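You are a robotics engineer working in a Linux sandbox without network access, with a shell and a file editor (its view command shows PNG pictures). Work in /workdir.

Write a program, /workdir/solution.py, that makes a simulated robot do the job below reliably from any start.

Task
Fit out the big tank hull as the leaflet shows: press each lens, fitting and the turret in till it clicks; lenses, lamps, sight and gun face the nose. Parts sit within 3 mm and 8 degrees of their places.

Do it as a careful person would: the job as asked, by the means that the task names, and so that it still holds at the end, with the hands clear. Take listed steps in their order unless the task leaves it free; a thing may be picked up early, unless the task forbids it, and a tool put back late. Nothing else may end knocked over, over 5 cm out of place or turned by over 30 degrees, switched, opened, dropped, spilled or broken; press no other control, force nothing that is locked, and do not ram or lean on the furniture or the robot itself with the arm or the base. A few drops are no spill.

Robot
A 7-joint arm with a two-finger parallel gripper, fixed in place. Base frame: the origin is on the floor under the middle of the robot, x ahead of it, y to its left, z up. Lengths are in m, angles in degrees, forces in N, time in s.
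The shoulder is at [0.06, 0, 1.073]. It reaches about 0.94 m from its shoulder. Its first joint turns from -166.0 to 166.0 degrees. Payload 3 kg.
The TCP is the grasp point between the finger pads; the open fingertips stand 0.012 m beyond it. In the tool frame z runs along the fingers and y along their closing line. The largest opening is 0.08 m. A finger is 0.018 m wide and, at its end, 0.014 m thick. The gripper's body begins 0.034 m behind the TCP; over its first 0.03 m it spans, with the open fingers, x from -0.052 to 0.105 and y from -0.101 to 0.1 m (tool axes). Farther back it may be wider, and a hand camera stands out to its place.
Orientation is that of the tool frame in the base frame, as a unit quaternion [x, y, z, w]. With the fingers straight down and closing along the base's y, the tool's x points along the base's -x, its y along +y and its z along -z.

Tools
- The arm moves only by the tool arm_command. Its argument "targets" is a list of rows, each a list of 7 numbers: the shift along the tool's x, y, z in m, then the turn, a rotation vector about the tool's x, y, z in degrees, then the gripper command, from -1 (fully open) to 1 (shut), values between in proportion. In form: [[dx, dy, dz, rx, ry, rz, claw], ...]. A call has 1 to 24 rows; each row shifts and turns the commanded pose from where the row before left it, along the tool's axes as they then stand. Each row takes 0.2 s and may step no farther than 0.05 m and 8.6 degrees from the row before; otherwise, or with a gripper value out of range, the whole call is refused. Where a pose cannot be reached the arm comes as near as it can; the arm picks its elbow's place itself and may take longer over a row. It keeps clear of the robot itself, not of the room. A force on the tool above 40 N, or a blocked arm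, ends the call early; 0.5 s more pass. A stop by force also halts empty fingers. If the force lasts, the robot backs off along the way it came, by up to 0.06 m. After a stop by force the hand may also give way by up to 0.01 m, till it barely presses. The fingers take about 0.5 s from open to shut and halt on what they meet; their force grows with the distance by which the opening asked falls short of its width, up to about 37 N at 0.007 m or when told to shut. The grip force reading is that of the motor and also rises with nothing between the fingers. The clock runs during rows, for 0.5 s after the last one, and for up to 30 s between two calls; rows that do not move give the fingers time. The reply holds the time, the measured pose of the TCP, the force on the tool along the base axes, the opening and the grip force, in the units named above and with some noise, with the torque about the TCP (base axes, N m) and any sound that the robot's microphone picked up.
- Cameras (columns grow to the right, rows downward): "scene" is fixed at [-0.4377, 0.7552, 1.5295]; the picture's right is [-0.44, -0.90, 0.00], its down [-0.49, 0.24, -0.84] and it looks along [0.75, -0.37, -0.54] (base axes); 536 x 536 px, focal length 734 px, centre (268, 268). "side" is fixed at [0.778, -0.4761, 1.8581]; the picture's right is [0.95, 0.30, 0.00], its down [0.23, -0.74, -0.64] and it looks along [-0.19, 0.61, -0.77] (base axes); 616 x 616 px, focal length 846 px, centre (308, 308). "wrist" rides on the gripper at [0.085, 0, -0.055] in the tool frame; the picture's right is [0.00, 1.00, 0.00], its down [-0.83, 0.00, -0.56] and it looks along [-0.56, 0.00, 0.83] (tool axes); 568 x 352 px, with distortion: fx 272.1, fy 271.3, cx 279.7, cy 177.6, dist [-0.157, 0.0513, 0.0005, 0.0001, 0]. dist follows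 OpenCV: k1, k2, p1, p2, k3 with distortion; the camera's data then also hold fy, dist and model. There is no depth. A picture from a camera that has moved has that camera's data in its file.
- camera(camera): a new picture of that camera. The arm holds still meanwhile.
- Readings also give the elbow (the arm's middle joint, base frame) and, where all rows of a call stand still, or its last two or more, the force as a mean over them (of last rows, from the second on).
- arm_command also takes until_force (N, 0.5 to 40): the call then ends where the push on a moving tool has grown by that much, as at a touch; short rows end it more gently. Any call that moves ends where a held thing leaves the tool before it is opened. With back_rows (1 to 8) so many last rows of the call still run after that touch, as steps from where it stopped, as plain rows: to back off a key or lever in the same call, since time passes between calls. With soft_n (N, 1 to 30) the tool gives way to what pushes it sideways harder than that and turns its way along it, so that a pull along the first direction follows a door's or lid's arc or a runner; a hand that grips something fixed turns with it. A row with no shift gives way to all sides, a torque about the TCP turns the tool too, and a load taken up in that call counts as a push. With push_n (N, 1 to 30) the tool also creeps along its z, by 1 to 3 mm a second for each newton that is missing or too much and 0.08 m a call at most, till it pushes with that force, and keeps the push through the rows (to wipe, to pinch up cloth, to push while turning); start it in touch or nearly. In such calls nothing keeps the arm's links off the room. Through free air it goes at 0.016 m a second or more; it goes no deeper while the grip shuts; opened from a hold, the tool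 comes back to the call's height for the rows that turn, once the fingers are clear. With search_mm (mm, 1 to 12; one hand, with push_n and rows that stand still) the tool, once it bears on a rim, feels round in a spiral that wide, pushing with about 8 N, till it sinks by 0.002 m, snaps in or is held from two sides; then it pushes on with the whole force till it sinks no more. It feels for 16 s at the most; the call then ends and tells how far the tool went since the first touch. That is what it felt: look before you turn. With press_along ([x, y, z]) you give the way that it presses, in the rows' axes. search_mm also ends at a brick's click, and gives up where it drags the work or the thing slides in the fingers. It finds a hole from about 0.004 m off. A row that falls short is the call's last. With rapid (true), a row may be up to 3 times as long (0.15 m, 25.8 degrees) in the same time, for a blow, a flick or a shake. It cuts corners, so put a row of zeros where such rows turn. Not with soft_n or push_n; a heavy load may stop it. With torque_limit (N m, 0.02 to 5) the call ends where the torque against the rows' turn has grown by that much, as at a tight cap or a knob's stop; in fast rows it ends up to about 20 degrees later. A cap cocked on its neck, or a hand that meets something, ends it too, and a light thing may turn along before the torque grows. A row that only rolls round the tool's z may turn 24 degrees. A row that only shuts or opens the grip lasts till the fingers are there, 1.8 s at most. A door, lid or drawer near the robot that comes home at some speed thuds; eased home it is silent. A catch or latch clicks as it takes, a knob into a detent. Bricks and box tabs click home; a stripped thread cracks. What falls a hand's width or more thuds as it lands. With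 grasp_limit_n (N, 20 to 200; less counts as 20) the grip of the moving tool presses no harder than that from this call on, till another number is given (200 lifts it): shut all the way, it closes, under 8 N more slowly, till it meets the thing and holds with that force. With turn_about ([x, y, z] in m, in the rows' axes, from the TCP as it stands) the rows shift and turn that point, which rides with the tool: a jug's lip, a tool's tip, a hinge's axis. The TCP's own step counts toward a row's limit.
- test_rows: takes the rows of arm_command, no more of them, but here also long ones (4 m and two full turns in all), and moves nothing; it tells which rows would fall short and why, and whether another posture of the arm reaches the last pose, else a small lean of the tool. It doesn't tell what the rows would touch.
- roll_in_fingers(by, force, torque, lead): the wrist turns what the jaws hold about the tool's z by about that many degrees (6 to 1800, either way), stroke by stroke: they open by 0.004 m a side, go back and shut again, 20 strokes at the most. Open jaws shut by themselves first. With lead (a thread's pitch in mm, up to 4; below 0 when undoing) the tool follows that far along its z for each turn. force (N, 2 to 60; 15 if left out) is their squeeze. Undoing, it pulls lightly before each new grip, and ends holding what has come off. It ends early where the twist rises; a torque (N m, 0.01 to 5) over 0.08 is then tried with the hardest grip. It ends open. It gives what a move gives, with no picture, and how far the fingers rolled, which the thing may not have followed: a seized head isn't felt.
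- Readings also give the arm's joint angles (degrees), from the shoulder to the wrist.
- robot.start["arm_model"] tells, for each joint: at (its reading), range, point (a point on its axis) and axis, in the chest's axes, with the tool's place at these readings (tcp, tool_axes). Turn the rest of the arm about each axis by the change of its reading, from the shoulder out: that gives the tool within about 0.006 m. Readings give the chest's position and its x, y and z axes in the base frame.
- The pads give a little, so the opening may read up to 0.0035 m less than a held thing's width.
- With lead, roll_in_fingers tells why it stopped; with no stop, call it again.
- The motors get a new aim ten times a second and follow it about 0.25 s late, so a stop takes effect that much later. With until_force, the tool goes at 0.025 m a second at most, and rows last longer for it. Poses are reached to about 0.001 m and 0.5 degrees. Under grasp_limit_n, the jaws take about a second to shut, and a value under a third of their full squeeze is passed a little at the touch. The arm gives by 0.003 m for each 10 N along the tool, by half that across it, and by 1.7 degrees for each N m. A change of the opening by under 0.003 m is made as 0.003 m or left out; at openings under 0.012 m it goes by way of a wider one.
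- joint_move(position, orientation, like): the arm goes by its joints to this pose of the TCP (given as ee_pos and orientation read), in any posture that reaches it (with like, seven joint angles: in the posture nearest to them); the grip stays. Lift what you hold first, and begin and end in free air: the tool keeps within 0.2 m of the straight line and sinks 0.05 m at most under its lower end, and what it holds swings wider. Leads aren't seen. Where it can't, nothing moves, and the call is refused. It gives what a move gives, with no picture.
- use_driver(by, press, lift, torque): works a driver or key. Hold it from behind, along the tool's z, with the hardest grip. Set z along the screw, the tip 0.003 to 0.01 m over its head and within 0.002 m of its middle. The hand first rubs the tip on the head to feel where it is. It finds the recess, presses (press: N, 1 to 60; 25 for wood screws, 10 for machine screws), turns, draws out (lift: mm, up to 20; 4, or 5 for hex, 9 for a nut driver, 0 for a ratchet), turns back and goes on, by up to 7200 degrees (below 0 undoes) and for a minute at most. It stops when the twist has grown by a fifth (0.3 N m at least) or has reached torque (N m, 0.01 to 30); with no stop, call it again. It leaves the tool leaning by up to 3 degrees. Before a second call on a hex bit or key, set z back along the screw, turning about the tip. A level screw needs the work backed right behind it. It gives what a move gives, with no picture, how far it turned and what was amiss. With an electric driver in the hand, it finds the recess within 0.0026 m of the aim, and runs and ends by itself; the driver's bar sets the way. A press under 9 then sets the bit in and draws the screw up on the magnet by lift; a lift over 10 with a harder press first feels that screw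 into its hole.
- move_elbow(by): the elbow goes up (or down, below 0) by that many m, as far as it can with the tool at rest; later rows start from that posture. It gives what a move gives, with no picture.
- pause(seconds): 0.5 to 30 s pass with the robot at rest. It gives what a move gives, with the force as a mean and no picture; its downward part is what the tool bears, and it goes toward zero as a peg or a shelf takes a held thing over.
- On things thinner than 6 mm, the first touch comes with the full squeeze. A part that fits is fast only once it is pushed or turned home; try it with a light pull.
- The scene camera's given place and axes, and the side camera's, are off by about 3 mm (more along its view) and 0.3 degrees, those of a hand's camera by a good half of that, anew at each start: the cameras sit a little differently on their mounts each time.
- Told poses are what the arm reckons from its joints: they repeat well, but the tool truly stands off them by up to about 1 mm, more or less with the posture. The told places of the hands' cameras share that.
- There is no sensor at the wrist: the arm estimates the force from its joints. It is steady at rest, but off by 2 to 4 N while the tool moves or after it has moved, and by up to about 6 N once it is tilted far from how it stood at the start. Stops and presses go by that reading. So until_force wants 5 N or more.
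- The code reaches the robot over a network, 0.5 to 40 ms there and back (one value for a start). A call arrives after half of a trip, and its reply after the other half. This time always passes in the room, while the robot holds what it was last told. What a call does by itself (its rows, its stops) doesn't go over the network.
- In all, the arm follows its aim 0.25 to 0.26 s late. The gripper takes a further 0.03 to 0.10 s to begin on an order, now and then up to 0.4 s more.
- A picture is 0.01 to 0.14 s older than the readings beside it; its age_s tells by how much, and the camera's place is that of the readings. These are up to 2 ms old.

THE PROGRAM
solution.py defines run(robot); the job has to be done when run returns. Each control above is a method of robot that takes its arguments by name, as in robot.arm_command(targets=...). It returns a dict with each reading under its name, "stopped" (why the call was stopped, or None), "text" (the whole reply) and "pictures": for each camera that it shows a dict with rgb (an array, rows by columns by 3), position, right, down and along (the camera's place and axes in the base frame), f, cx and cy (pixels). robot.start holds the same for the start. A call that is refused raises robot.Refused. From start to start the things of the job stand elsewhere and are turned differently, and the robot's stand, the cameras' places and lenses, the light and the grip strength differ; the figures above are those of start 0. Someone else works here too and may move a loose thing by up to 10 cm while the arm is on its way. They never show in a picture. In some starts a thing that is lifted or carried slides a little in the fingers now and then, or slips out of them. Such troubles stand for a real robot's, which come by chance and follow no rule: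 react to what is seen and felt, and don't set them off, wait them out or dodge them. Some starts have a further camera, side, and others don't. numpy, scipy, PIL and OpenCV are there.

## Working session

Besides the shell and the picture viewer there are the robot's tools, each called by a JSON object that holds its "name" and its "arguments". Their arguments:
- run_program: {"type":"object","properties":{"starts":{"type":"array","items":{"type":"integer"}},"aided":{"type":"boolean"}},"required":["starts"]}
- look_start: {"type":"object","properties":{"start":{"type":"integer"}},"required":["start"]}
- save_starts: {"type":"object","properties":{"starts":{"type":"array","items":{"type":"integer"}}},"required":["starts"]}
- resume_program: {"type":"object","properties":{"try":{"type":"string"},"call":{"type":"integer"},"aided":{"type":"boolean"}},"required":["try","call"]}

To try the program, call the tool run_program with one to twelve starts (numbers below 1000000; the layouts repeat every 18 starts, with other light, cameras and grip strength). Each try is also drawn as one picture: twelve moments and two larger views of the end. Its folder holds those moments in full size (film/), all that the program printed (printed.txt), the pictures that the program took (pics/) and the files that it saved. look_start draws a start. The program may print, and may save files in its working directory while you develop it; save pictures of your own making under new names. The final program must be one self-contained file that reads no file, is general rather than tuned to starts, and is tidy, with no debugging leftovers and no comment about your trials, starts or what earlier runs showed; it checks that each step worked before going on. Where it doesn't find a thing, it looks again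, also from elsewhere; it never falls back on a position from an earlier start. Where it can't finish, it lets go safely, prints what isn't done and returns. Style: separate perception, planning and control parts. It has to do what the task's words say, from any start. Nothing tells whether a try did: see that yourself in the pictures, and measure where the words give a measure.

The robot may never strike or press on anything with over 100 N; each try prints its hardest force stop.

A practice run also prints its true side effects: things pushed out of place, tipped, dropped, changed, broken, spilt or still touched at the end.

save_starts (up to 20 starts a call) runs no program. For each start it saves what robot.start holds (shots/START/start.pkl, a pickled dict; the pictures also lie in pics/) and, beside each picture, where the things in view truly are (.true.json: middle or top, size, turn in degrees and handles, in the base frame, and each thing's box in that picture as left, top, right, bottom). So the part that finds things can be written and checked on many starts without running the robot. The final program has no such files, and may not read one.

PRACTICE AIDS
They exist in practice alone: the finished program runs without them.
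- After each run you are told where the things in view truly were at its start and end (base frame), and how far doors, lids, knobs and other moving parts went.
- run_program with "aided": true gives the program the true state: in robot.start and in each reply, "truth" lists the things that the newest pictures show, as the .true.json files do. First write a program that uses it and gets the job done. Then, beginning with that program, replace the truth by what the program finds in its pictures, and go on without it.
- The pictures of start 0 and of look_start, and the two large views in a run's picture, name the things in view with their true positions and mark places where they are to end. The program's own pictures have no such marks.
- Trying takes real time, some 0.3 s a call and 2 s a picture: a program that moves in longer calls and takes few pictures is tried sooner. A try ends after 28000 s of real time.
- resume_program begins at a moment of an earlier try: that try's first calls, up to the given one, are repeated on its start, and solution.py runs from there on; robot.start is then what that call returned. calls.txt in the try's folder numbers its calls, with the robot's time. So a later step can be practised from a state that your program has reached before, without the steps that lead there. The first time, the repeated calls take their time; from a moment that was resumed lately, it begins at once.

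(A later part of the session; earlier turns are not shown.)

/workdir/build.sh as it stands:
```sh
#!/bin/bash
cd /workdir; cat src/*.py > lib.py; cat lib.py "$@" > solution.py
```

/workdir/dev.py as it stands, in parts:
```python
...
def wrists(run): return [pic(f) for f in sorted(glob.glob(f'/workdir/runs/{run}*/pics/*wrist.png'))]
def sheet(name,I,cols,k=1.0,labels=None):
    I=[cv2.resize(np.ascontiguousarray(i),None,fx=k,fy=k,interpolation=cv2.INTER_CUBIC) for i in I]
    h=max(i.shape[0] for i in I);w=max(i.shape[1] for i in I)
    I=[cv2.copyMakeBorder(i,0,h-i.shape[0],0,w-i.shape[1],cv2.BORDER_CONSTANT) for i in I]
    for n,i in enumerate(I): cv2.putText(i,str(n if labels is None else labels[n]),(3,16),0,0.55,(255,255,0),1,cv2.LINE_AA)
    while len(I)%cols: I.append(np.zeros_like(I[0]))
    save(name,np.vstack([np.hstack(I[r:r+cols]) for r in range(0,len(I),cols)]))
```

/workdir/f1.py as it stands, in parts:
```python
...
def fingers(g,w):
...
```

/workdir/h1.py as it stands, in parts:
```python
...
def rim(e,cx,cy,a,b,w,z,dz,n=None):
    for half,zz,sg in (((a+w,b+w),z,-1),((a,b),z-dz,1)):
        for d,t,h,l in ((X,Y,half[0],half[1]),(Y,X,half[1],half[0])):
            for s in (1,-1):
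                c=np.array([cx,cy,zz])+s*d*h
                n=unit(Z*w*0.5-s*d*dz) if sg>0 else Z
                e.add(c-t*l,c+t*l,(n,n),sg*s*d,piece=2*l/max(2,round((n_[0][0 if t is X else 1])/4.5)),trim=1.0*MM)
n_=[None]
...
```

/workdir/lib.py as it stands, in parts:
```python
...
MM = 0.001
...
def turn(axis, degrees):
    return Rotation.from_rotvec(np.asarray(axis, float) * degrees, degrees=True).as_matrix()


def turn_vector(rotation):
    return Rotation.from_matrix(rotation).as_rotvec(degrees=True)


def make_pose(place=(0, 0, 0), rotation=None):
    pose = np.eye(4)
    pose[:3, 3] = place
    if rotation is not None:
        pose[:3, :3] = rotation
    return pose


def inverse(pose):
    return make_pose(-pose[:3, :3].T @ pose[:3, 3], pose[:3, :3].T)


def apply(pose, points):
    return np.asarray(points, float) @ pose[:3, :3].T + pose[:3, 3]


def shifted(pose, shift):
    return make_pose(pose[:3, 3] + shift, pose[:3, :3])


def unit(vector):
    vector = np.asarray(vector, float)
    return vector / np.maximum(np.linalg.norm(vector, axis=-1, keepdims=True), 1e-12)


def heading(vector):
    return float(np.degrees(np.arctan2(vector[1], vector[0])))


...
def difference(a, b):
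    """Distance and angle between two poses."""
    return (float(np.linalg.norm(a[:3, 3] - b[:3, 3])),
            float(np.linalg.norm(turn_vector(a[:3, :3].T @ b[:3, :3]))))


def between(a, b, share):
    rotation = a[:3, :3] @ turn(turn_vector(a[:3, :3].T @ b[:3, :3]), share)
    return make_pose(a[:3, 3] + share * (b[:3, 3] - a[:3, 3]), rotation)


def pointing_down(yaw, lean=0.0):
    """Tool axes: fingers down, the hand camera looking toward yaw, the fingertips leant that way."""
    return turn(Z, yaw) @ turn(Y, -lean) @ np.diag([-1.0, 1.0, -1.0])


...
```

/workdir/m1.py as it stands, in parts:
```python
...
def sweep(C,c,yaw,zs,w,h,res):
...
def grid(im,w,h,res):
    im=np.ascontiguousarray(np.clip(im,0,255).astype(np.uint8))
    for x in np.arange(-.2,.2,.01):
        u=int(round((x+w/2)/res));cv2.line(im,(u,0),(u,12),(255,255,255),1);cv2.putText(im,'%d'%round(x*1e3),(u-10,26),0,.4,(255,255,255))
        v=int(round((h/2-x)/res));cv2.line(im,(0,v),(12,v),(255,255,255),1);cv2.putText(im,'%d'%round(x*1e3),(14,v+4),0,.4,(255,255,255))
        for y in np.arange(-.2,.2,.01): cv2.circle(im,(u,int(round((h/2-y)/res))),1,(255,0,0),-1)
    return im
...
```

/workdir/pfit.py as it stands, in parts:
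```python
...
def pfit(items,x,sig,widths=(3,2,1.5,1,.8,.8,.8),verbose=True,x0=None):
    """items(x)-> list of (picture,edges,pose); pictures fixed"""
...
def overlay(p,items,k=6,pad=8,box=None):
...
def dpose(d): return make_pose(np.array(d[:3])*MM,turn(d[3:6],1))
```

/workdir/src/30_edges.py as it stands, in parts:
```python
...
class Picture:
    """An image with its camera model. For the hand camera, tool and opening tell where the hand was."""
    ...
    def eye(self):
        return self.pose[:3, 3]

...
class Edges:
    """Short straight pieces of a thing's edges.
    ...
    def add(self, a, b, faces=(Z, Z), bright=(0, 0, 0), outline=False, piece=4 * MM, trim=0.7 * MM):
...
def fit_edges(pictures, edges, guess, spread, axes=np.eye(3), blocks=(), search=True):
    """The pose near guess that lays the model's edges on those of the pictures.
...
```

View /workdir/v/a.png

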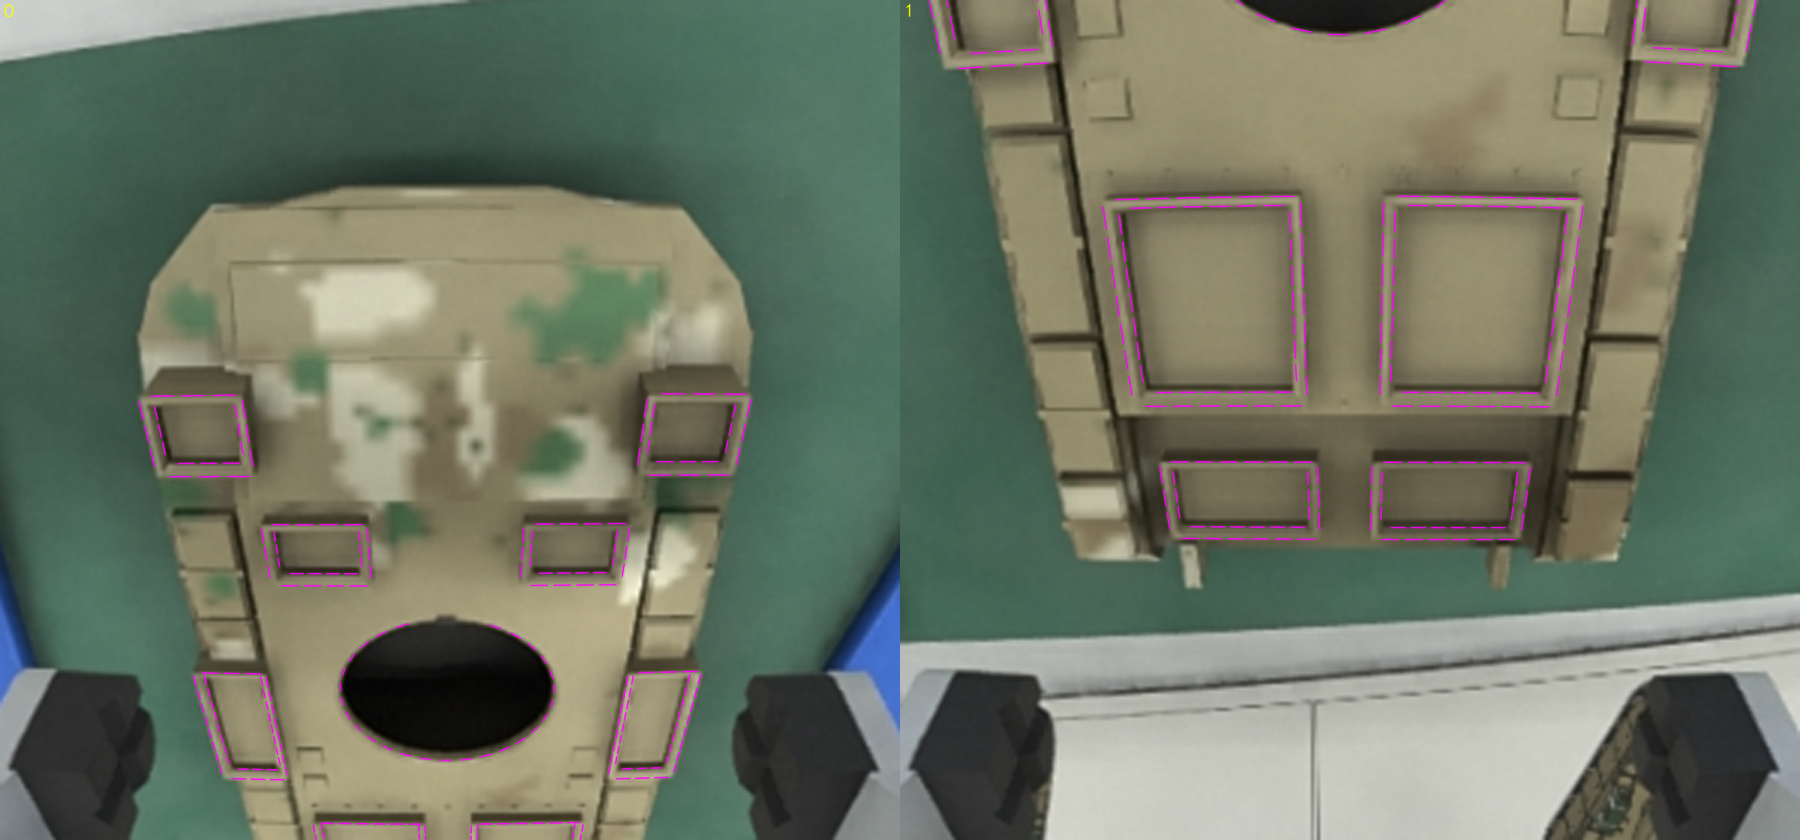

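```bash
cd /workdir; cat >> pfit.py <<'E'
def finger_edges(w):
    import f1;return f1.fingers([11.17,-7.74,-6.1,7.5,8,13],w)
def cal_mount(data,w):
    e=finger_edges(w);e.ends=apply(inverse(M0),e.ends);e.faces=e.faces@M0[:3,:3];e.bright=e.bright@M0[:3,:3]
    f=fit_edges([Picture(data,np.eye(4))],e,np.eye(4),[.001,.001,.002,.17,.17,.17]);return M0@inverse(f.pose)
def runpics(run):
    W=dev.wrists(run);M=cal_mount(W[0],0.08);out=[]
    for w in W:
        T=Picture(w).pose@inverse(M0);out.append(Picture(w,T@M,T))
    return out
E
cat > p1.py <<'E'
from pfit import *
def nn(a,b,c): return unit(np.cross(np.subtract(b,a),np.subtract(c,a)))
def prism(e,prof,hx,cnt,outline=False):
    # profile (y,z) counter-clockwise seen from +x
    n=len(prof);N=[unit([0,prof[(i+1)%n][1]-prof[i][1],-(prof[(i+1)%n][0]-prof[i][0])]) for i in range(n)]
    for i in range(n):
        p,q=np.array([0,*prof[i]])*MM,np.array([0,*prof[(i+1)%n]])*MM
        e.add(p-X*hx*MM,p+X*hx*MM,(N[i-1],N[i]),outline=outline,piece=2*hx*MM/cnt)
        for s in (1,-1): e.add(p+s*X*hx*MM,q+s*X*hx*MM,(s*X,N[i]),piece=max(np.linalg.norm(q-p)/(1 if outline else 3),1e-4),trim=0 if outline else .7*MM)
    return e
def wedge(g): hx,hy,h,zf,yt=g; return prism(Edges(),[(-hy,0),(hy,0),(hy,h),(yt,h),(-hy,zf)],hx,4)
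def box(g): hx,hy,h=g; return prism(Edges(),[(-hy,0),(hy,0),(hy,h),(-hy,h)],hx,4)
def drum(g):
    hx,r,zc,bx,by=g;e=prism(Edges(),[(r*np.cos(a),zc+r*np.sin(a)) for a in np.radians(np.arange(0,360,15))],hx,6,True)
    for s in (1,-1):
        e.add([-bx*MM,s*by*MM,0],[bx*MM,s*by*MM,0],(s*Y+Z*-.5,s*Y+Z*-.5),piece=2*bx*MM/6)
        for t in (1,-1): e.add([t*bx*MM,s*by*MM,0],[t*bx*MM,s*by*MM,.004],(s*Y-.6*Z,s*Y-.6*Z))
    return e
def cup(g):
    r,h,r2,h2=g;e=Edges()
    for a in np.arange(0,360,15):
        u,v,m=turn(Z,a)@X,turn(Z,a+15)@X,turn(Z,a+7.5)@X
        e.add(u*r*MM,v*r*MM,(m,m),trim=0);e.add((u*r+Z*h)*MM,(v*r+Z*h)*MM,(m,m),trim=0);e.add((u*r2+Z*h2)*MM,(v*r2+Z*h2)*MM,(Z,Z),trim=0)
        e.add(u*r*MM,(u*r+Z*h)*MM,(m,turn(Z,-15)@m),outline=True,piece=h*MM/2)
    return e
P=runpics('004');out=[]
for k,(nm,fn,g,c) in enumerate([('lens',wedge,[8,5.5,14,4.5,-.5],(275,400,-56)),('lamp',wedge,[7,6,15,4.5,-1.5],(238,465,-68)),('locker',box,[6,18,14],(345,441,-57)),('grille',box,[13,16,12],(302,514,-65)),('drum',drum,[15,8.2,12.8,13,7],(416,488,-54)),('sight',wedge,[7,8,15,4.5,-2.5],(636,42,-60)),('cupola',cup,[9.5,10,9,12],(375,557,-60))]):
    V=P[22+3*k:25+3*k];T0=make_pose([(c[0]+1.5)*MM,(c[1]-.5)*MM,.7455],turn(Z,c[2]))
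    T=[fit_edges([v],fn(g),T0,[.0015,.0015,.0003,.05,.05,1]).pose for v in V];n=len(g)
    def items(x): e=fn(x[:n]);return [(v,e,T[i]@dpose(x[n+6*i:n+6*i+6])) for i,v in enumerate(V)]
    x,s=pfit(items,np.r_[g,np.zeros(18)],np.r_[np.ones(n),[1,1,.3,.05,.05,1]*3],widths=(2,1.5,1,.8,.8));it=items(x)
    print(nm,x[:n],s[:n],[(i[2][:3,3]*1e3).round(1) for i in it])
    out+=[overlay(i[0],[i[1:]],k=4 if nm not in('locker','grille','drum') else 3,pad=4) for i in it]
dev.sheet('a',[out[r+3*c] for r in range(3) for c in range(7)],7)
E
python3 p1.py
```

```text
n 92 med 0.101 inl 0.87
lens [ 8.03  5.45 13.02  5.57 -1.06] [0.05 0.07 0.24 0.2  0.1 ] [array([277.5, 399.3, 745.5]), array([277.5, 399.5, 745.5]), array([277.3, 399.3, 745.5])]
n 92 med 0.123 inl 0.89
lamp [ 7.01  6.1  14.49  5.57 -1.79] [0.04 0.07 0.3  0.29 0.09] [array([239.6, 463.4, 745.5]), array([240. , 464.2, 745.5]), array([239.7, 464.2, 745.4])]
n 68 med 0.089 inl 0.99
locker [ 6.06 18.14 12.86] [0.04 0.07 0.19] [array([347.2, 439.6, 745.4]), array([346.5, 439.8, 745.2]), array([346.1, 439.3, 745.6])]
n 68 med 0.077 inl 0.91
grille [13.11 16.08 11.06] [0.05 0.06 0.18] [array([304.4, 513.1, 745.3]), array([304.1, 513.5, 745.2]), array([303.2, 512.7, 745.6])]
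n 107 med 0.072 inl 0.94
drum [15.05  8.45 12.56 13.    7.  ] [0.09 0.06 0.7  1.   1.  ] [array([417.4, 486.2, 745.8]), array([417.6, 486.1, 745.6]), array([417.2, 486.2, 745.8])]
n 98 med 0.086 inl 0.94
sight [ 7.06  8.   13.95  6.19 -3.44] [0.04 0.06 0.19 0.21 0.07] [array([637.8,  40.4, 745.6]), array([637.9,  40.6, 745.3]), array([637.9,  40.2, 745.6])]
n 121 med 0.096 inl 0.7
cupola [ 9.56  9.41  9.3  12.84] [0.08 0.14 0.05 0.22] [array([377.3, 555.3, 745.4]), array([377.4, 555.3, 745.4]), array([376.5, 555.5, 745.6])]
```

View /workdir/v/a.png

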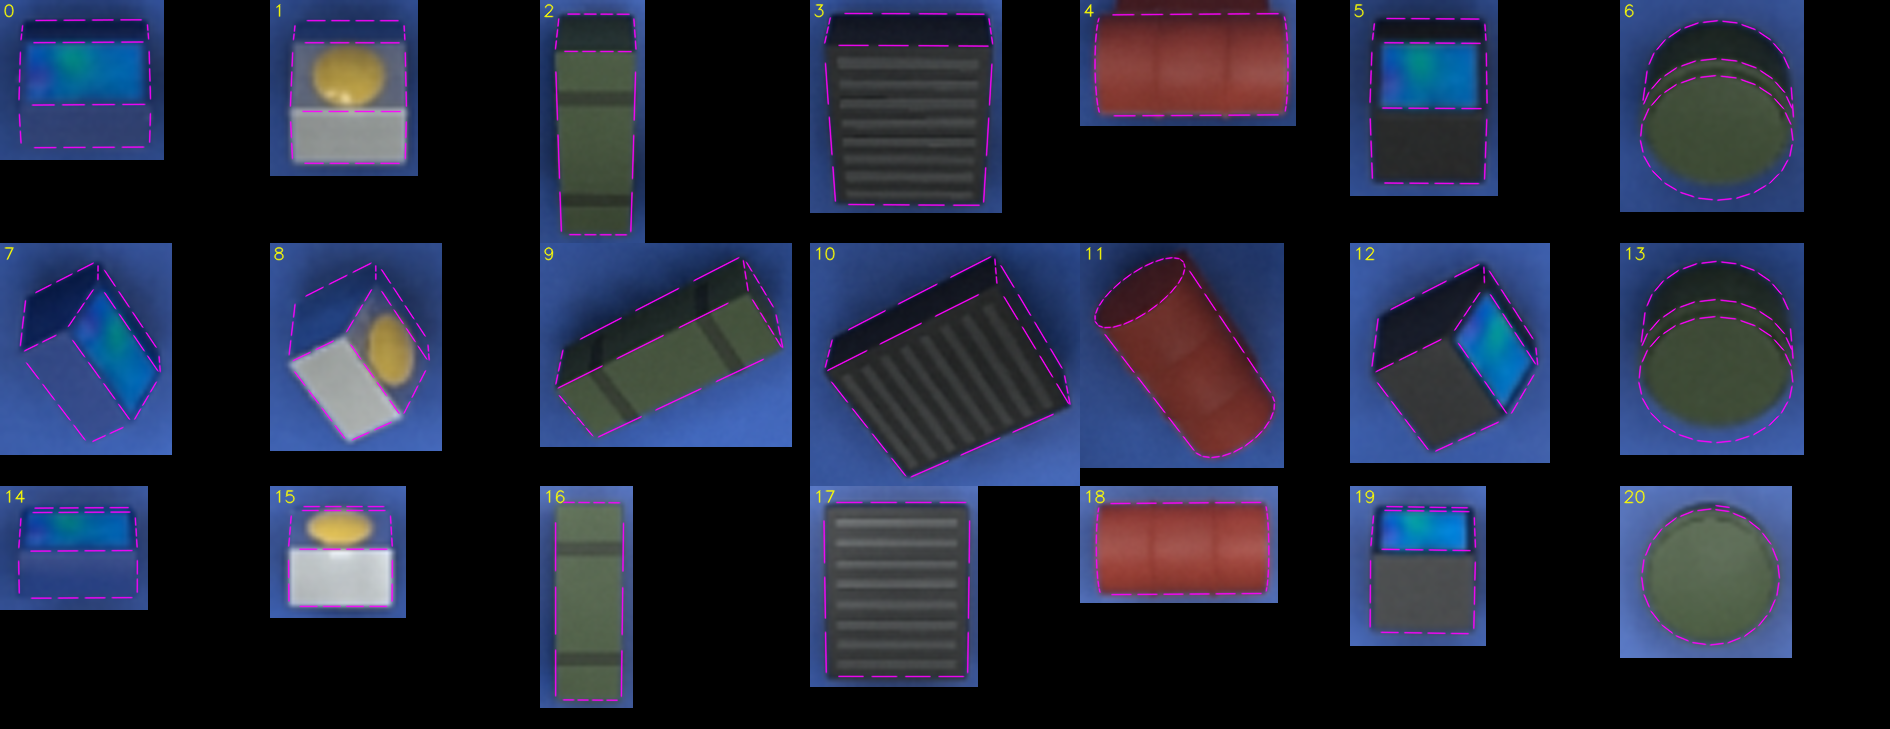

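```bash
cd /workdir; cat > t1.py <<'E'
from pfit import *
from m1 import sweep,grid
P=runpics('004')[43:50];W=dev.wrists('004')[43:50]
C=[]
for p,w in zip(P,W):
    q=dict(w);q['position']=p.eye;q['right'],q['down'],q['along']=p.pose[:3,:3].T;q['cx']-=.5;q['cy']-=.5;C.append(q)
c=np.array([.7427,.1255])+(turn(Z,-55)@[0,.04,0])[:2]
res=.00015;w,h=.08,.13
zs=np.arange(.765,.792,.0005)
Zm,im,col=sweep(C,c,-55,zs,w,h,res)
zc=cv2.applyColorMap(((Zm-.765)/.027*255).astype(np.uint8),cv2.COLORMAP_JET)[...,::-1].copy()
print(np.histogram(Zm[200:450,150:400],bins=zs)[0],zs)
Q=runpics('005')
side=[cv2.resize(Q[7].rgb.astype(np.uint8)[::-1,::-1][150:300,190:390],None,fx=2.9,fy=2.9,interpolation=cv2.INTER_CUBIC),cv2.resize(Q[8].rgb.astype(np.uint8)[::-1,::-1][170:320,160:360],None,fx=2.9,fy=2.9,interpolation=cv2.INTER_CUBIC)]
dev.sheet('a',[grid(col[int((.783-.765)/.0005)]*1.2,w,h,res),grid(zc,w,h,res),np.vstack(side)],3)
E
python3 t1.py
```

```text
[ 2725   394   510   470   462   445   688   507   457   500   500   393   373   410   312   254   400   341   382   294   362   434   460   470   512   588   430   605
   412   644   850   905  1336  3020 12782 10577  3350  1803   826   871   973  1310  1391   858   723   522   373   338   272   289   382   399   255  2361] [0.77 0.77 0.77 0.77 0.77 0.77 0.77 0.77 0.77 0.77 0.77 0.77 0.77 0.77 0.77 0.77 0.77 0.77 0.77 0.77 0.77 0.78 0.78 0.78 0.78 0.78 0.78 0.78 0.78 0.78 0.78 0.78 0.78
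 0.78 0.78 0.78 0.78 0.78 0.78 0.78 0.78 0.79 0.79 0.79 0.79 0.79 0.79 0.79 0.79 0.79 0.79 0.79 0.79 0.79 0.79]
```

View /workdir/v/a.png

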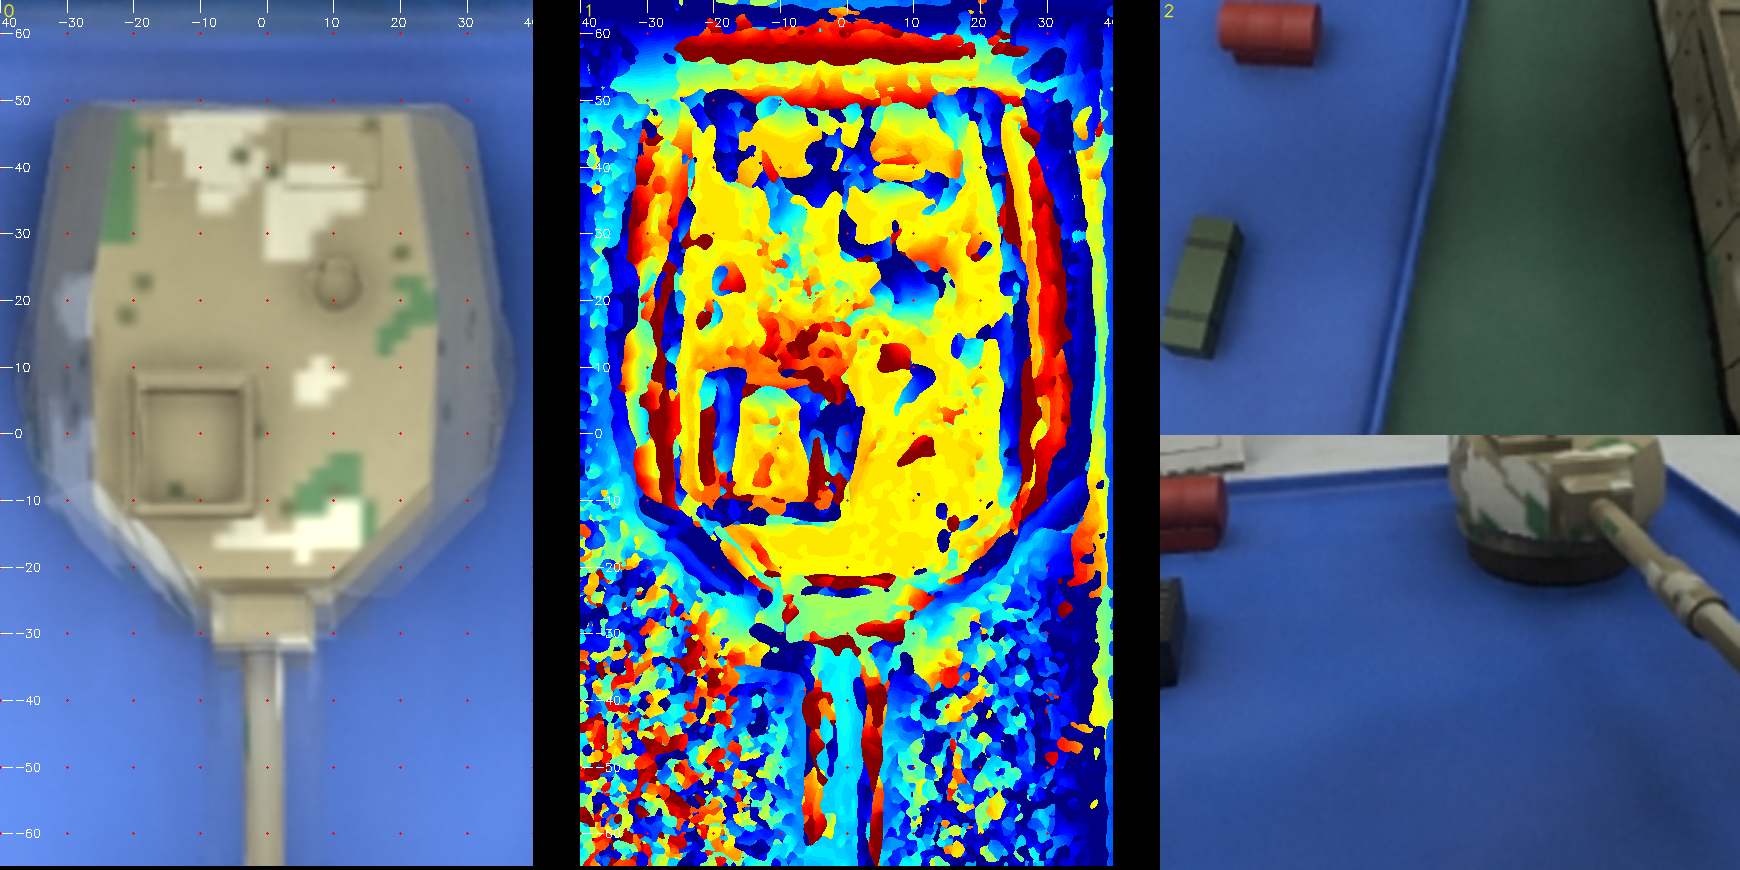

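```bash
cd /workdir; cat > t2.py <<'E'
from pfit import *
import h1
names='x1 y1 x2 y2 x3 y3 x4 y4 zr X1 Y1 X2 Y2 X3 Y3 X4 Y4 zl sx sy sz mx my mz br bz rr ry rz px py pr pz'.split()
g0=[9.7,-22,25.2,-8,25.8,21,21.5,48.3,37.3, 11,-27,28,-10,28,22,24,50,17, -11,-1.5,41.3, 7.5,-32,34, 2.8,27, 24.5,5,1, 11,22.5,3,42]
def tur(g):
    d=dict(zip(names,np.array(g)*MM));e=Edges()
    top=[np.array([d[f'x{i}'],d[f'y{i}'],d['zr']]) for i in (1,2,3,4)];top+= [p*[-1,1,1] for p in top[::-1]]
    low=[np.array([d[f'X{i}'],d[f'Y{i}'],d['zl']]) for i in (1,2,3,4)];low+= [p*[-1,1,1] for p in low[::-1]]
    cnt=[5,7,7,10,7,7,5,4]
    for i in range(8):
        j=(i+1)%8;n=unit(np.cross(low[j]-low[i],top[i]-low[i]))
        e.add(top[i],top[j],(Z,n),piece=np.linalg.norm(top[i]-top[j])/cnt[i])
        if i!=7: e.add(low[i],low[j],(n,n),piece=np.linalg.norm(low[i]-low[j])/cnt[i])
    h1.n_[0]=(15,17);h1.rim(e,d['sx'],d['sy'],.0076,.0086,.002,d['sz'],.0016)
    for s in (1,-1):
        e.add([s*d['mx'],d['my'],d['mz']],[s*d['mx'],d['my']+.007,d['mz']],piece=.003)
    e.add([-d['mx'],d['my'],d['mz']],[d['mx'],d['my'],d['mz']],piece=d['mx']/2)
    for a in np.arange(0,360,20):
        u=turn(Y,a)@X
        e.add(u*d['br']+[0,-.036,d['bz']],u*d['br']+[0,-.07,d['bz']],(turn(Y,a-10)@X,turn(Y,a+10)@X),outline=True,piece=.005)
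    for a in np.arange(0,360,12):
        u,v,m=turn(Z,a)@X,turn(Z,a+12)@X,turn(Z,a+6)@X;c=np.array([0,d['ry'],d['rz']]);n=m-.9*Z
        e.add(c+u*d['rr'],c+v*d['rr'],(n,n),trim=0,piece=1)
    for a in np.arange(0,360,45):
        u,v,m=turn(Z,a)@X,turn(Z,a+45)@X,turn(Z,a+22)@X;c=np.array([d['px'],d['py'],d['zr']]);n=m
        e.add(c+u*d['pr'],c+v*d['pr'],(n,n),trim=0,piece=1)
    return e
P=runpics('004')[43:50]+runpics('005')[8:10]
c=np.array([.7427,.1255,.7452])+(turn(Z,-55)@[-.0004,.04,0]);T0=make_pose(c,turn(Z,-55));n=len(g0)
def items(x): e=tur(x[:n]);return [(v,e,T0@dpose(x[n:n+6])@dpose(x[n+6+6*i:n+12+6*i])) for i,v in enumerate(P)]
sg=np.ones(n);sg[[9,10,11,12,13,14,15,16,17,24,25,27]]=2
x,s=pfit(items,np.r_[g0,np.zeros(6+6*len(P))],np.r_[sg,[1,.01,.01,.01,.01,1],[.4,.4,.3,.05,.05,.1]*len(P)],widths=(5,4,3,2,1.5,1,.8,.8));it=items(x)
print({k:(round(a,2),round(b,2)) for k,a,b in zip(names,x.tolist(),s.tolist())},x[n:n+6])
dev.sheet('a',[overlay(it[i][0],[it[i][1:]],k=3,pad=15)[::-1,::-1] for i in (0,2,4,6,7,8)],3)
E
python3 t2.py
```

```text
n 1056 med 0.123 inl 0.9
{'x1': (10.09, 0.11), 'y1': (-21.61, 0.14), 'x2': (25.03, 0.07), 'y2': (-6.89, 0.19), 'x3': (25.98, 0.06), 'y3': (21.14, 0.41), 'x4': (21.27, 0.07), 'y4': (48.7, 0.17), 'zr': (36.63, 0.15), 'X1': (9.64, 1.42), 'Y1': (-25.64, 1.42), 'X2': (26.92, 0.18), 'Y2': (-8.33, 0.24), 'X3': (28.18, 0.1), 'Y3': (22.29, 0.64), 'X4': (23.59, 0.34), 'Y4': (49.93, 1.97), 'zl': (17.46, 0.2), 'sx': (-11.05, 0.03), 'sy': (-2.07, 0.14), 'sz': (40.14, 0.15), 'mx': (8.05, 0.04), 'my': (-31.25, 0.14), 'mz': (32.18, 0.16), 'br': (3.25, 0.02), 'bz': (26.81, 0.17), 'rr': (24.57, 0.55), 'ry': (6.79, 0.87), 'rz': (0.69, 0.54), 'px': (11.07, 0.07), 'py': (22.05, 0.17), 'pr': (3.39, 0.06), 'pz': (42.0, 1.0)} [ 0.21  0.   -0.   -0.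   -0.   -0.04]
```

View /workdir/v/a.png

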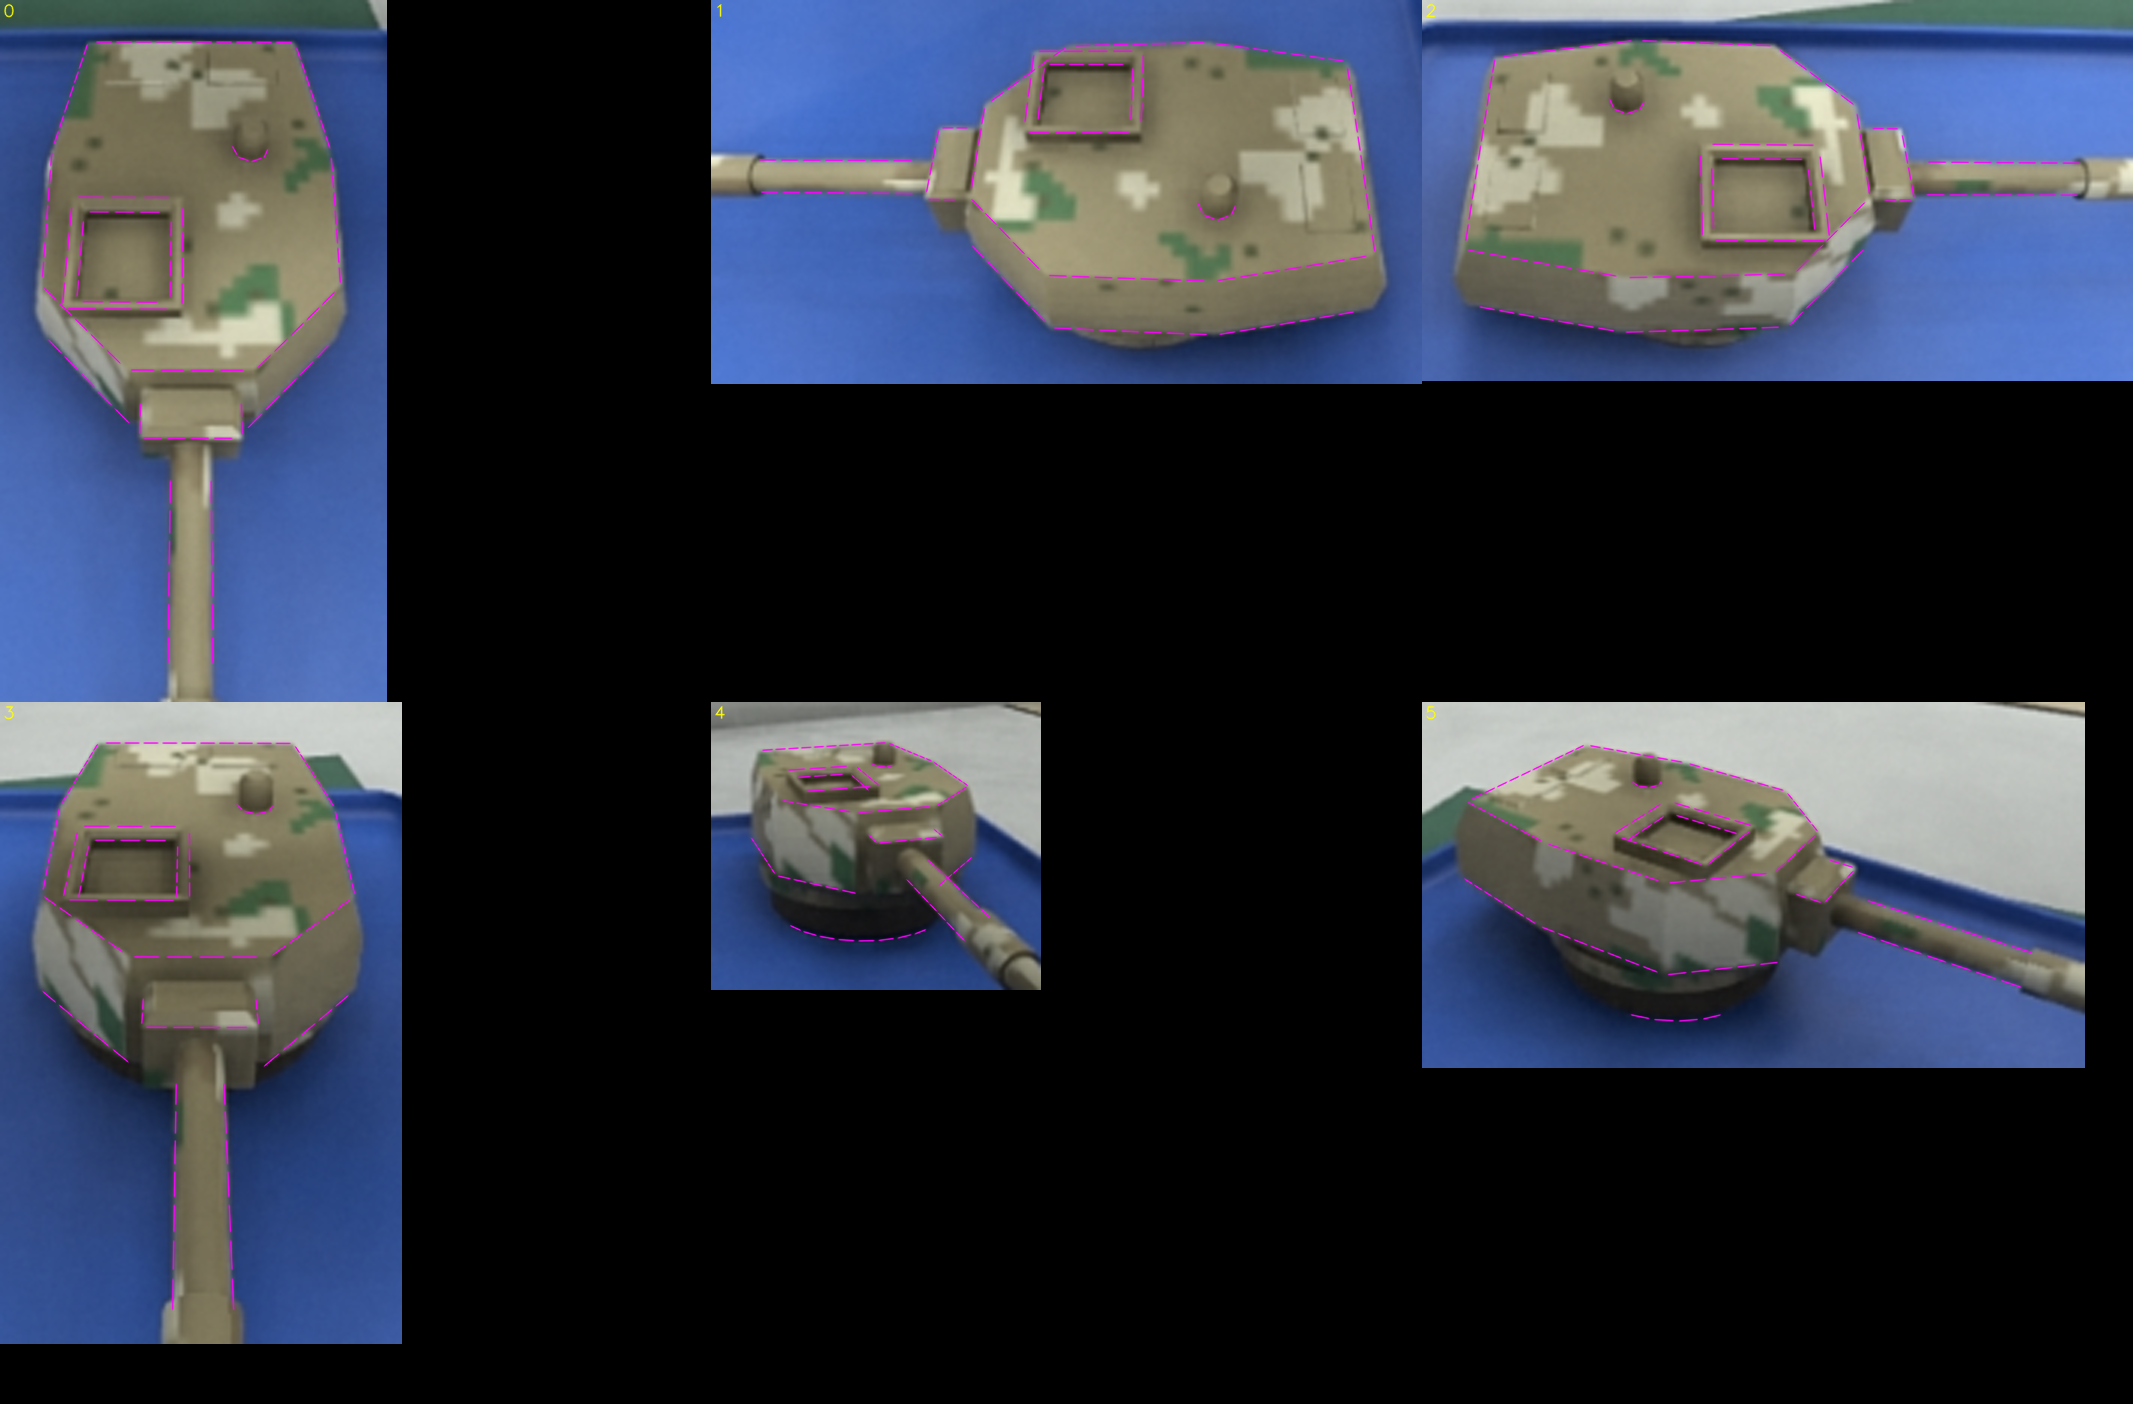

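```bash
cd /workdir; git init -q 2>/dev/null; mv src/30_edges.py src/20_edges.py; rm src/20_kit.py; cat > src/30_kit.py <<'E'

# ======================================================================== the hand and the kit (figures in mm)

CAMERA_TILT = np.radians(34.2)
CAMERA_MOUNT = make_pose([0.085, 0.0, -0.055], np.array([
    [0.0, 1.0, 0.0],
    [-np.cos(CAMERA_TILT), 0.0, -np.sin(CAMERA_TILT)],
    [-np.sin(CAMERA_TILT), 0.0, np.cos(CAMERA_TILT)]]).T)


def finger_boxes(opening):
    """Boxes (low, high) in the tool frame that enclose the fingers."""
    boxes = []
    for side in (1, -1):
        for inner, outer, top, bottom, half in ((0, 13, -5.5, 10, 9.7), (7, 20, -14, -5, 10), (12, 27, -36, -14, 11)):
            y = sorted(side * (opening / 2 + d * MM) for d in (inner, outer))
            boxes.append((np.array([-half * MM, y[0], top * MM]), np.array([half * MM, y[1], bottom * MM])))
    return boxes


def pad_edges(opening):
    """The outline of the black pads as the hand camera sees it, in the tool frame."""
    near, far, top, tip, thick = 11.17, -7.74, -6.1, 7.5, 8.0
    edges = Edges()
    for side in (1, -1):
        def point(x, depth, z):
            return np.array([x * MM, side * (opening / 2 + depth * MM), z * MM])
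        edges.add(point(near, thick, top), point(near, thick, tip), (X, X), side * Y, piece=3 * MM, trim=1.5 * MM)
        edges.add(point(near, thick, top), point(far, thick, top), (-Z, -Z), side * Y, piece=3 * MM, trim=1.5 * MM)
        edges.add(point(near, 2, tip), point(near, thick, tip), (X, X), Z, piece=2 * MM)
        edges.add(point(far, 2, top), point(far, thick, top), (-Z, -Z), -X, piece=2 * MM)
    return edges


def add_rim(edges, middle, size):
    """The chamfered rim of a socket for a foot of this size; middle is level with the rim's top."""
    inner = np.asarray(size, float) / 2 + 0.65
    for half, drop, inward in ((inner + 1.95, 0.0, 1), (inner, 1.65, -1)):
        for out, along, far, long in ((X, Y, half[0], half[1]), (Y, X, half[1], half[0])):
            for side in (1, -1):
                centre = np.asarray(middle, float) + side * out * far - Z * drop
                face = Z if inward > 0 else Z - 1.65 * side * out
                edges.add((centre - along * long) * MM, (centre + along * long) * MM, (face, face),
                          -inward * side * out, piece=4.5 * MM, trim=MM)


def add_prism(edges, profile, half_width, rounded=False):
    """A (y, z) profile, counter-clockwise, drawn out along x."""
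    points = np.array([[0.0, y, z] for y, z in profile]) * MM
    normals = np.cross(np.roll(points, -1, axis=0) - points, X)
    reach = X * half_width * MM
    for i, (a, b) in enumerate(zip(points, np.roll(points, -1, axis=0))):
        edges.add(a - reach, a + reach, (normals[i - 1], normals[i]), outline=rounded, piece=3.5 * MM)
        for side in (1, -1):
            edges.add(a + side * reach, b + side * reach, (side * X, normals[i]), piece=3 * MM,
                      trim=0.0 if rounded else 0.7 * MM)
    return edges


def add_circle(edges, middle, radius, faces, step=15, bright=0):
    """A level circle; faces gives the two normals from the outward direction."""
    for angle in range(0, 360, step):
        a, out, b = (turn(Z, angle + share * step) @ X for share in (0, 0.5, 1))
        edges.add((middle + a * radius) * MM, (middle + b * radius) * MM, faces(out), bright * out,
                  piece=1.0, trim=0.0)


def box_corners(x, y, z):
    return np.array(list(itertools.product(x, y, z)), float)


def circle(radius, count=24):
    angles = np.arange(count) * 2 * np.pi / count
    return radius * np.stack([np.cos(angles), np.sin(angles)], axis=1)


@dataclass
class Kind:
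    """A kind of part. Its frame: origin under the middle of its foot, z up, its face toward -y."""
    name: str
    edges: Edges
    corners: np.ndarray     # of its convex body, in m
    turns: tuple            # turns about z that leave it the same
    size: np.ndarray = field(init=False)

    def __post_init__(self):
        self.size = np.ptp(self.corners, axis=0)


def block_kind(name, half_x, half_y, height, slope=None):
    """A block; slope gives the height at which its sloping face begins and the y at which it ends."""
    front = [(slope[1], height), (-half_y, slope[0])] if slope else [(-half_y, height)]
    edges = add_prism(Edges(), [(-half_y, 1.0), (half_y, 1.0), (half_y, height)] + front, half_x)
    corners = [(x, y, z) for x in (-half_x, half_x) for y, z in [(-half_y, 0), (half_y, 0), (half_y, height)] + front]
    return Kind(name, edges, np.array(corners) * MM, (0,) if slope else (0, 180))


def drum_kind():
    profile = circle(8.45) + [0, 12.7]
    edges = add_prism(Edges(), profile, 15.05, rounded=True)
    for side in (1, -1):
        face = side * Y - 0.3 * Z
        edges.add(np.array([-13, 7 * side, 1]) * MM, np.array([13, 7 * side, 1]) * MM, (face, face))
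    corners = [(x, y, z) for x in (-15, 15) for y, z in profile] + list(box_corners((-13, 13), (-7, 7), (0,)))
    return Kind("drum", edges, np.array(corners) * MM, (0, 180))


def cupola_kind():
    edges = Edges()
    add_circle(edges, Z * 0.3, 9.55, lambda out: (out, -Z))
    add_circle(edges, Z * 9.7, 9.55, lambda out: (out, out))
    add_circle(edges, Z * 12.0, 8.7, lambda out: (Z, Z))
    for angle in range(0, 360, 15):
        out = turn(Z, angle) @ X * 9.55
        edges.add(out * MM, (out + Z * 9.7) * MM, (turn(Z, 7.5) @ out, turn(Z, -7.5) @ out), outline=True)
    corners = [(x, y, z) for z in (0, 12) for x, y in circle(9.5)]
    return Kind("cupola", edges, np.array(corners) * MM, tuple(range(0, 360, 15)))


SIGHT_RIM = np.array([-11.05, -9.55, 40.1])
CUPOLA_PEG = np.array([11.05, 14.55, 36.6])
GUN_HEIGHT, GUN_TIP = 26.8, -141.5


def turret_kind():
    def ring(points, z):
        return np.array([(x, y, z) for x, y in points] + [(-x, y, z) for x, y in points[::-1]]) * MM
    roof = ring([(10.1, -29.1), (25.0, -14.4), (26.0, 13.6), (21.3, 41.2)], 36.6)
    skirt = ring([(10.2, -32.5), (26.9, -15.8), (28.2, 14.8), (23.6, 42.4)], 17.5)
    edges = Edges()
    for i in range(8):
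        j = (i + 1) % 8
        wall = np.cross(skirt[j] - skirt[i], roof[i] - skirt[i])
        edges.add(roof[i], roof[j], (Z, wall))
        if i != 7:
            edges.add(skirt[i], skirt[j], (wall, wall))
    add_rim(edges, SIGHT_RIM, (14, 16))
    mantlet = np.array([(8.05, -31.7, 32.2), (8.05, -38.75, 32.2), (-8.05, -38.75, 32.2), (-8.05, -31.7, 32.2)]) * MM
    for a, b in zip(mantlet, mantlet[1:]):
        edges.add(a, b)
    for angle in range(0, 360, 20):
        out = turn(Y, angle) @ X
        for start, end in ((-43, -77), (-105, -135)):
            edges.add((out * 3.2 + [0, start, GUN_HEIGHT]) * MM, (out * 3.2 + [0, end, GUN_HEIGHT]) * MM,
                      (turn(Y, -10) @ out, turn(Y, 10) @ out), outline=True, piece=6 * MM)
    foot = np.array([(x, y, 0.0) for x, y in circle(25.0)]) * MM
    return Kind("turret", edges, np.concatenate([roof, skirt, foot]), (0,))


KINDS = {kind.name: kind for kind in (
    block_kind("lens", 8.0, 5.5, 14.0, (6.5, -1.05)),
    block_kind("lamp", 7.0, 6.05, 15.2, (6.4, -1.8)),
    block_kind("locker", 6.05, 18.1, 13.9),
    block_kind("grille", 13.1, 16.1, 12.0),
    drum_kind(),
    turret_kind(),
    cupola_kind(),
    block_kind("sight", 7.05, 8.0, 15.0, (7.2, -3.45)))}

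# The hull's frame: origin under its middle, z up, the nose toward -y.
# For each pair of sockets: x, y, height of the rim's top, size of the foot that it takes.
HULL_SOCKETS = {"lens": (26.0, -57.0, 55.6, (16, 11)),
                "lamp": (46.05, -85.05, 55.0, (14, 12.3)),
                "locker": (50.4, -0.95, 55.6, (12.2, 36.2)),
                "grille": (22.0, 59.05, 55.3, (26.1, 32.1)),
                "drum": (21.0, 104.05, 47.7, (26, 13.9))}
TURRET_HOLE = np.array([0.0, -8.6, 50.7])
SOCKET_DEPTH = 3.5


def hull_edges():
    edges = Edges()
    for x, y, top, size in HULL_SOCKETS.values():
        for side in (1, -1):
            add_rim(edges, (side * x, y, top), size)
    add_circle(edges, TURRET_HOLE, 26.05, lambda out: (Z, Z), step=12, bright=1)
    return edges


HULL_EDGES = hull_edges()

E
cat > x1.py <<'E'
import pickle
np.set_printoptions(suppress=True,precision=2,linewidth=200)
class XArm:
    def __init__(s,robot):
        s.r=robot; s.claw=-1; s.take(robot.start)
        d=robot.start['pictures']['wrist']; e=pad_edges(robot.start['opening'])
        b=inverse(CAMERA_MOUNT); e.ends=apply(b,e.ends);e.faces=e.faces@b[:3,:3].T;e.bright=e.bright@b[:3,:3].T
        f=fit_edges([Picture(d,np.eye(4))],e,np.eye(4),[.001,.001,.002,.17,.17,.17]);s.M=CAMERA_MOUNT@inverse(f.pose)
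    def take(s,o):
        s.o=o; s.T=make_pose(o['ee_pos'],Rotation.from_quat(o['orientation']).as_matrix()); return o
    def rows(s,G,step=0.045,tn=8):
        d,a=difference(s.T,G);n=max(1,int(np.ceil(max(d/step,a/tn))));out=[];A=s.T
        for i in range(n):
            B=between(s.T,G,(i+1)/n);D=inverse(A)@B;out.append([*map(float,D[:3,3]),*map(float,turn_vector(D[:3,:3])),float(s.claw)]);A=B
        return out
    def go(s,G,step=0.045,**kw):
        rows=s.rows(G,step)
        for i in range(0,len(rows),24):
            o=s.take(s.r.arm_command(targets=rows[i:i+24],**kw))
            if o['stopped']: print('STOP',o['stopped']); break
        return o
    def err(s,G): D=inverse(G)@s.T; return np.r_[D[:3,3]*1e3,turn_vector(D[:3,:3])]
    def fine(s,G,n=3,v=False):
        for i in range(n):
            s.go(G);e=s.err(G)
            if v: print('  fine',e)
            if np.abs(e[:3]).max()<.25 and np.abs(e[3:]).max()<.3: break
    def grip(s,w,**kw):
        s.claw=float(np.clip(1-w/0.04,-1,1)); return s.take(s.r.arm_command(targets=[[0,0,0,0,0,0,s.claw]],**kw))
    def pic(s):
        o=s.r.camera(camera='wrist');s.truth=o.get('truth')
        return Picture(o['pictures']['wrist'],s.T@s.M,s.T,s.o['opening'])
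    def log(s,tag,ref=None):
        o=s.o; extra={k:v for k,v in o.items() if k not in ('stopped','text','t','ee_pos','orientation','contact_force','wrist_torque','opening','finger_force','joint angles','elbow',"joints allow a turn about the tool's z of",'chest position','chest axes','pictures','truth')}
        print(tag,'' if ref is None else s.err(ref),'F',o['contact_force'],'w',o['opening'],o['finger_force'],extra)
def show(T): return np.r_[T[:3,3]*1e3,turn_vector(T[:3,:3])]
def find(robot,key,i=0):
    t=[x for x in robot.start['truth'] if key in x['name']][i]
    return make_pose([*t['centre'][:2],t['foot_top_z'][0]],turn(Z,t['yaw']))
E
cat > x2.py <<'E'
def run(robot):
    a=XArm(robot); H=find(robot,'hull'); yaw=heading(H[:3,1])
    a.go(make_pose(H[:3,3]+Z*.2,pointing_down(yaw)))
    a.go(make_pose(H[:3,3]+Z*.14,pointing_down(yaw)))
    f=fit_edges([a.pic()],HULL_EDGES,H,[.002,.002,.001,.1,.1,1]);H=f.pose;print('hull',show(H),f.support)
    for name,i,side,off in (('lens',0,-1,(0,0)),('lens',1,1,(1.3,0)),('lamp',0,-1,(0,0)),('locker',0,-1,(0,2.5))):
        K=KINDS[name];P=find(robot,name,i)
        G0=make_pose([0,0,.0165],pointing_down(90))
        a.claw=1-(K.size[0]+.02)/.04
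        a.go(shifted(P@G0,Z*.1));a.go(shifted(P@G0,Z*.025))
        f=fit_edges([a.pic()],K.edges,P,[.002,.002,.0007,.1,.1,1]);P=f.pose;print(name,show(P),f.support)
        a.go(shifted(P@G0,Z*.004));a.fine(P@G0,v=i==0 and name=='lens');a.log('at',P@G0)
        a.grip(0);a.log('grip',P@G0); held=inverse(a.T)@P;held[1,3]=0
        a.go(shifted(a.T,Z*.08));a.log('lift')
        x,y,top,_=HULL_SOCKETS[name];S=make_pose(np.array([side*x+off[0],y+off[1],top])*MM)
        a.go(shifted(H@S@inverse(held),Z*.03));a.go(shifted(H@S@inverse(held),Z*.010))
        p=a.pic();f=fit_edges([p],K.edges,a.T@held,[.001,.0002,.0005,.3,1,.3],axes=a.T[:3,:3]);h2=inverse(a.T)@f.pose
        print('held change',show(inverse(held)@h2),f.support,f.pieces)
        f=fit_edges([p],HULL_EDGES,H,[.001,.001,.001,.1,.1,.5]);H=f.pose;print('hull',show(H),f.support,f.pieces)
        G=H@S@inverse(h2)
        a.fine(shifted(G,Z*.001));a.log('over',G)
        for k in range(8):
            a.take(robot.arm_command(targets=[[0,0,.001,0,0,0,1]]));a.log('step',G)
            if a.o['contact_force'][2]>22 or a.o['stopped']: break
        if a.err(G)[2]<2:
            a.take(robot.arm_command(targets=[[0,0,0,0,0,0,1]]*3,push_n=15,search_mm=3));a.log('search',G);print(a.o['text'][-300:])
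        a.grip(K.size[0]+.008);a.log('open',G)
        a.go(shifted(G,Z*.025));p=a.pic()
        f=fit_edges([p],HULL_EDGES,H,[.001,.001,.001,.1,.1,.5]);H=f.pose;print('hull',show(H),f.support,f.pieces)
        S=make_pose(np.array([side*x,y,top])*MM)
        f=fit_edges([p],K.edges,H@S@make_pose([0,0,-.0035]),[.0003,.0003,.002,.5,.5,1]);print('seat',show(inverse(H@S)@f.pose),f.support)
        a.go(shifted(G,Z*.06))
E
./build.sh x1.py x2.py; python3 -c "import solution"
```

```text
(no output)
```

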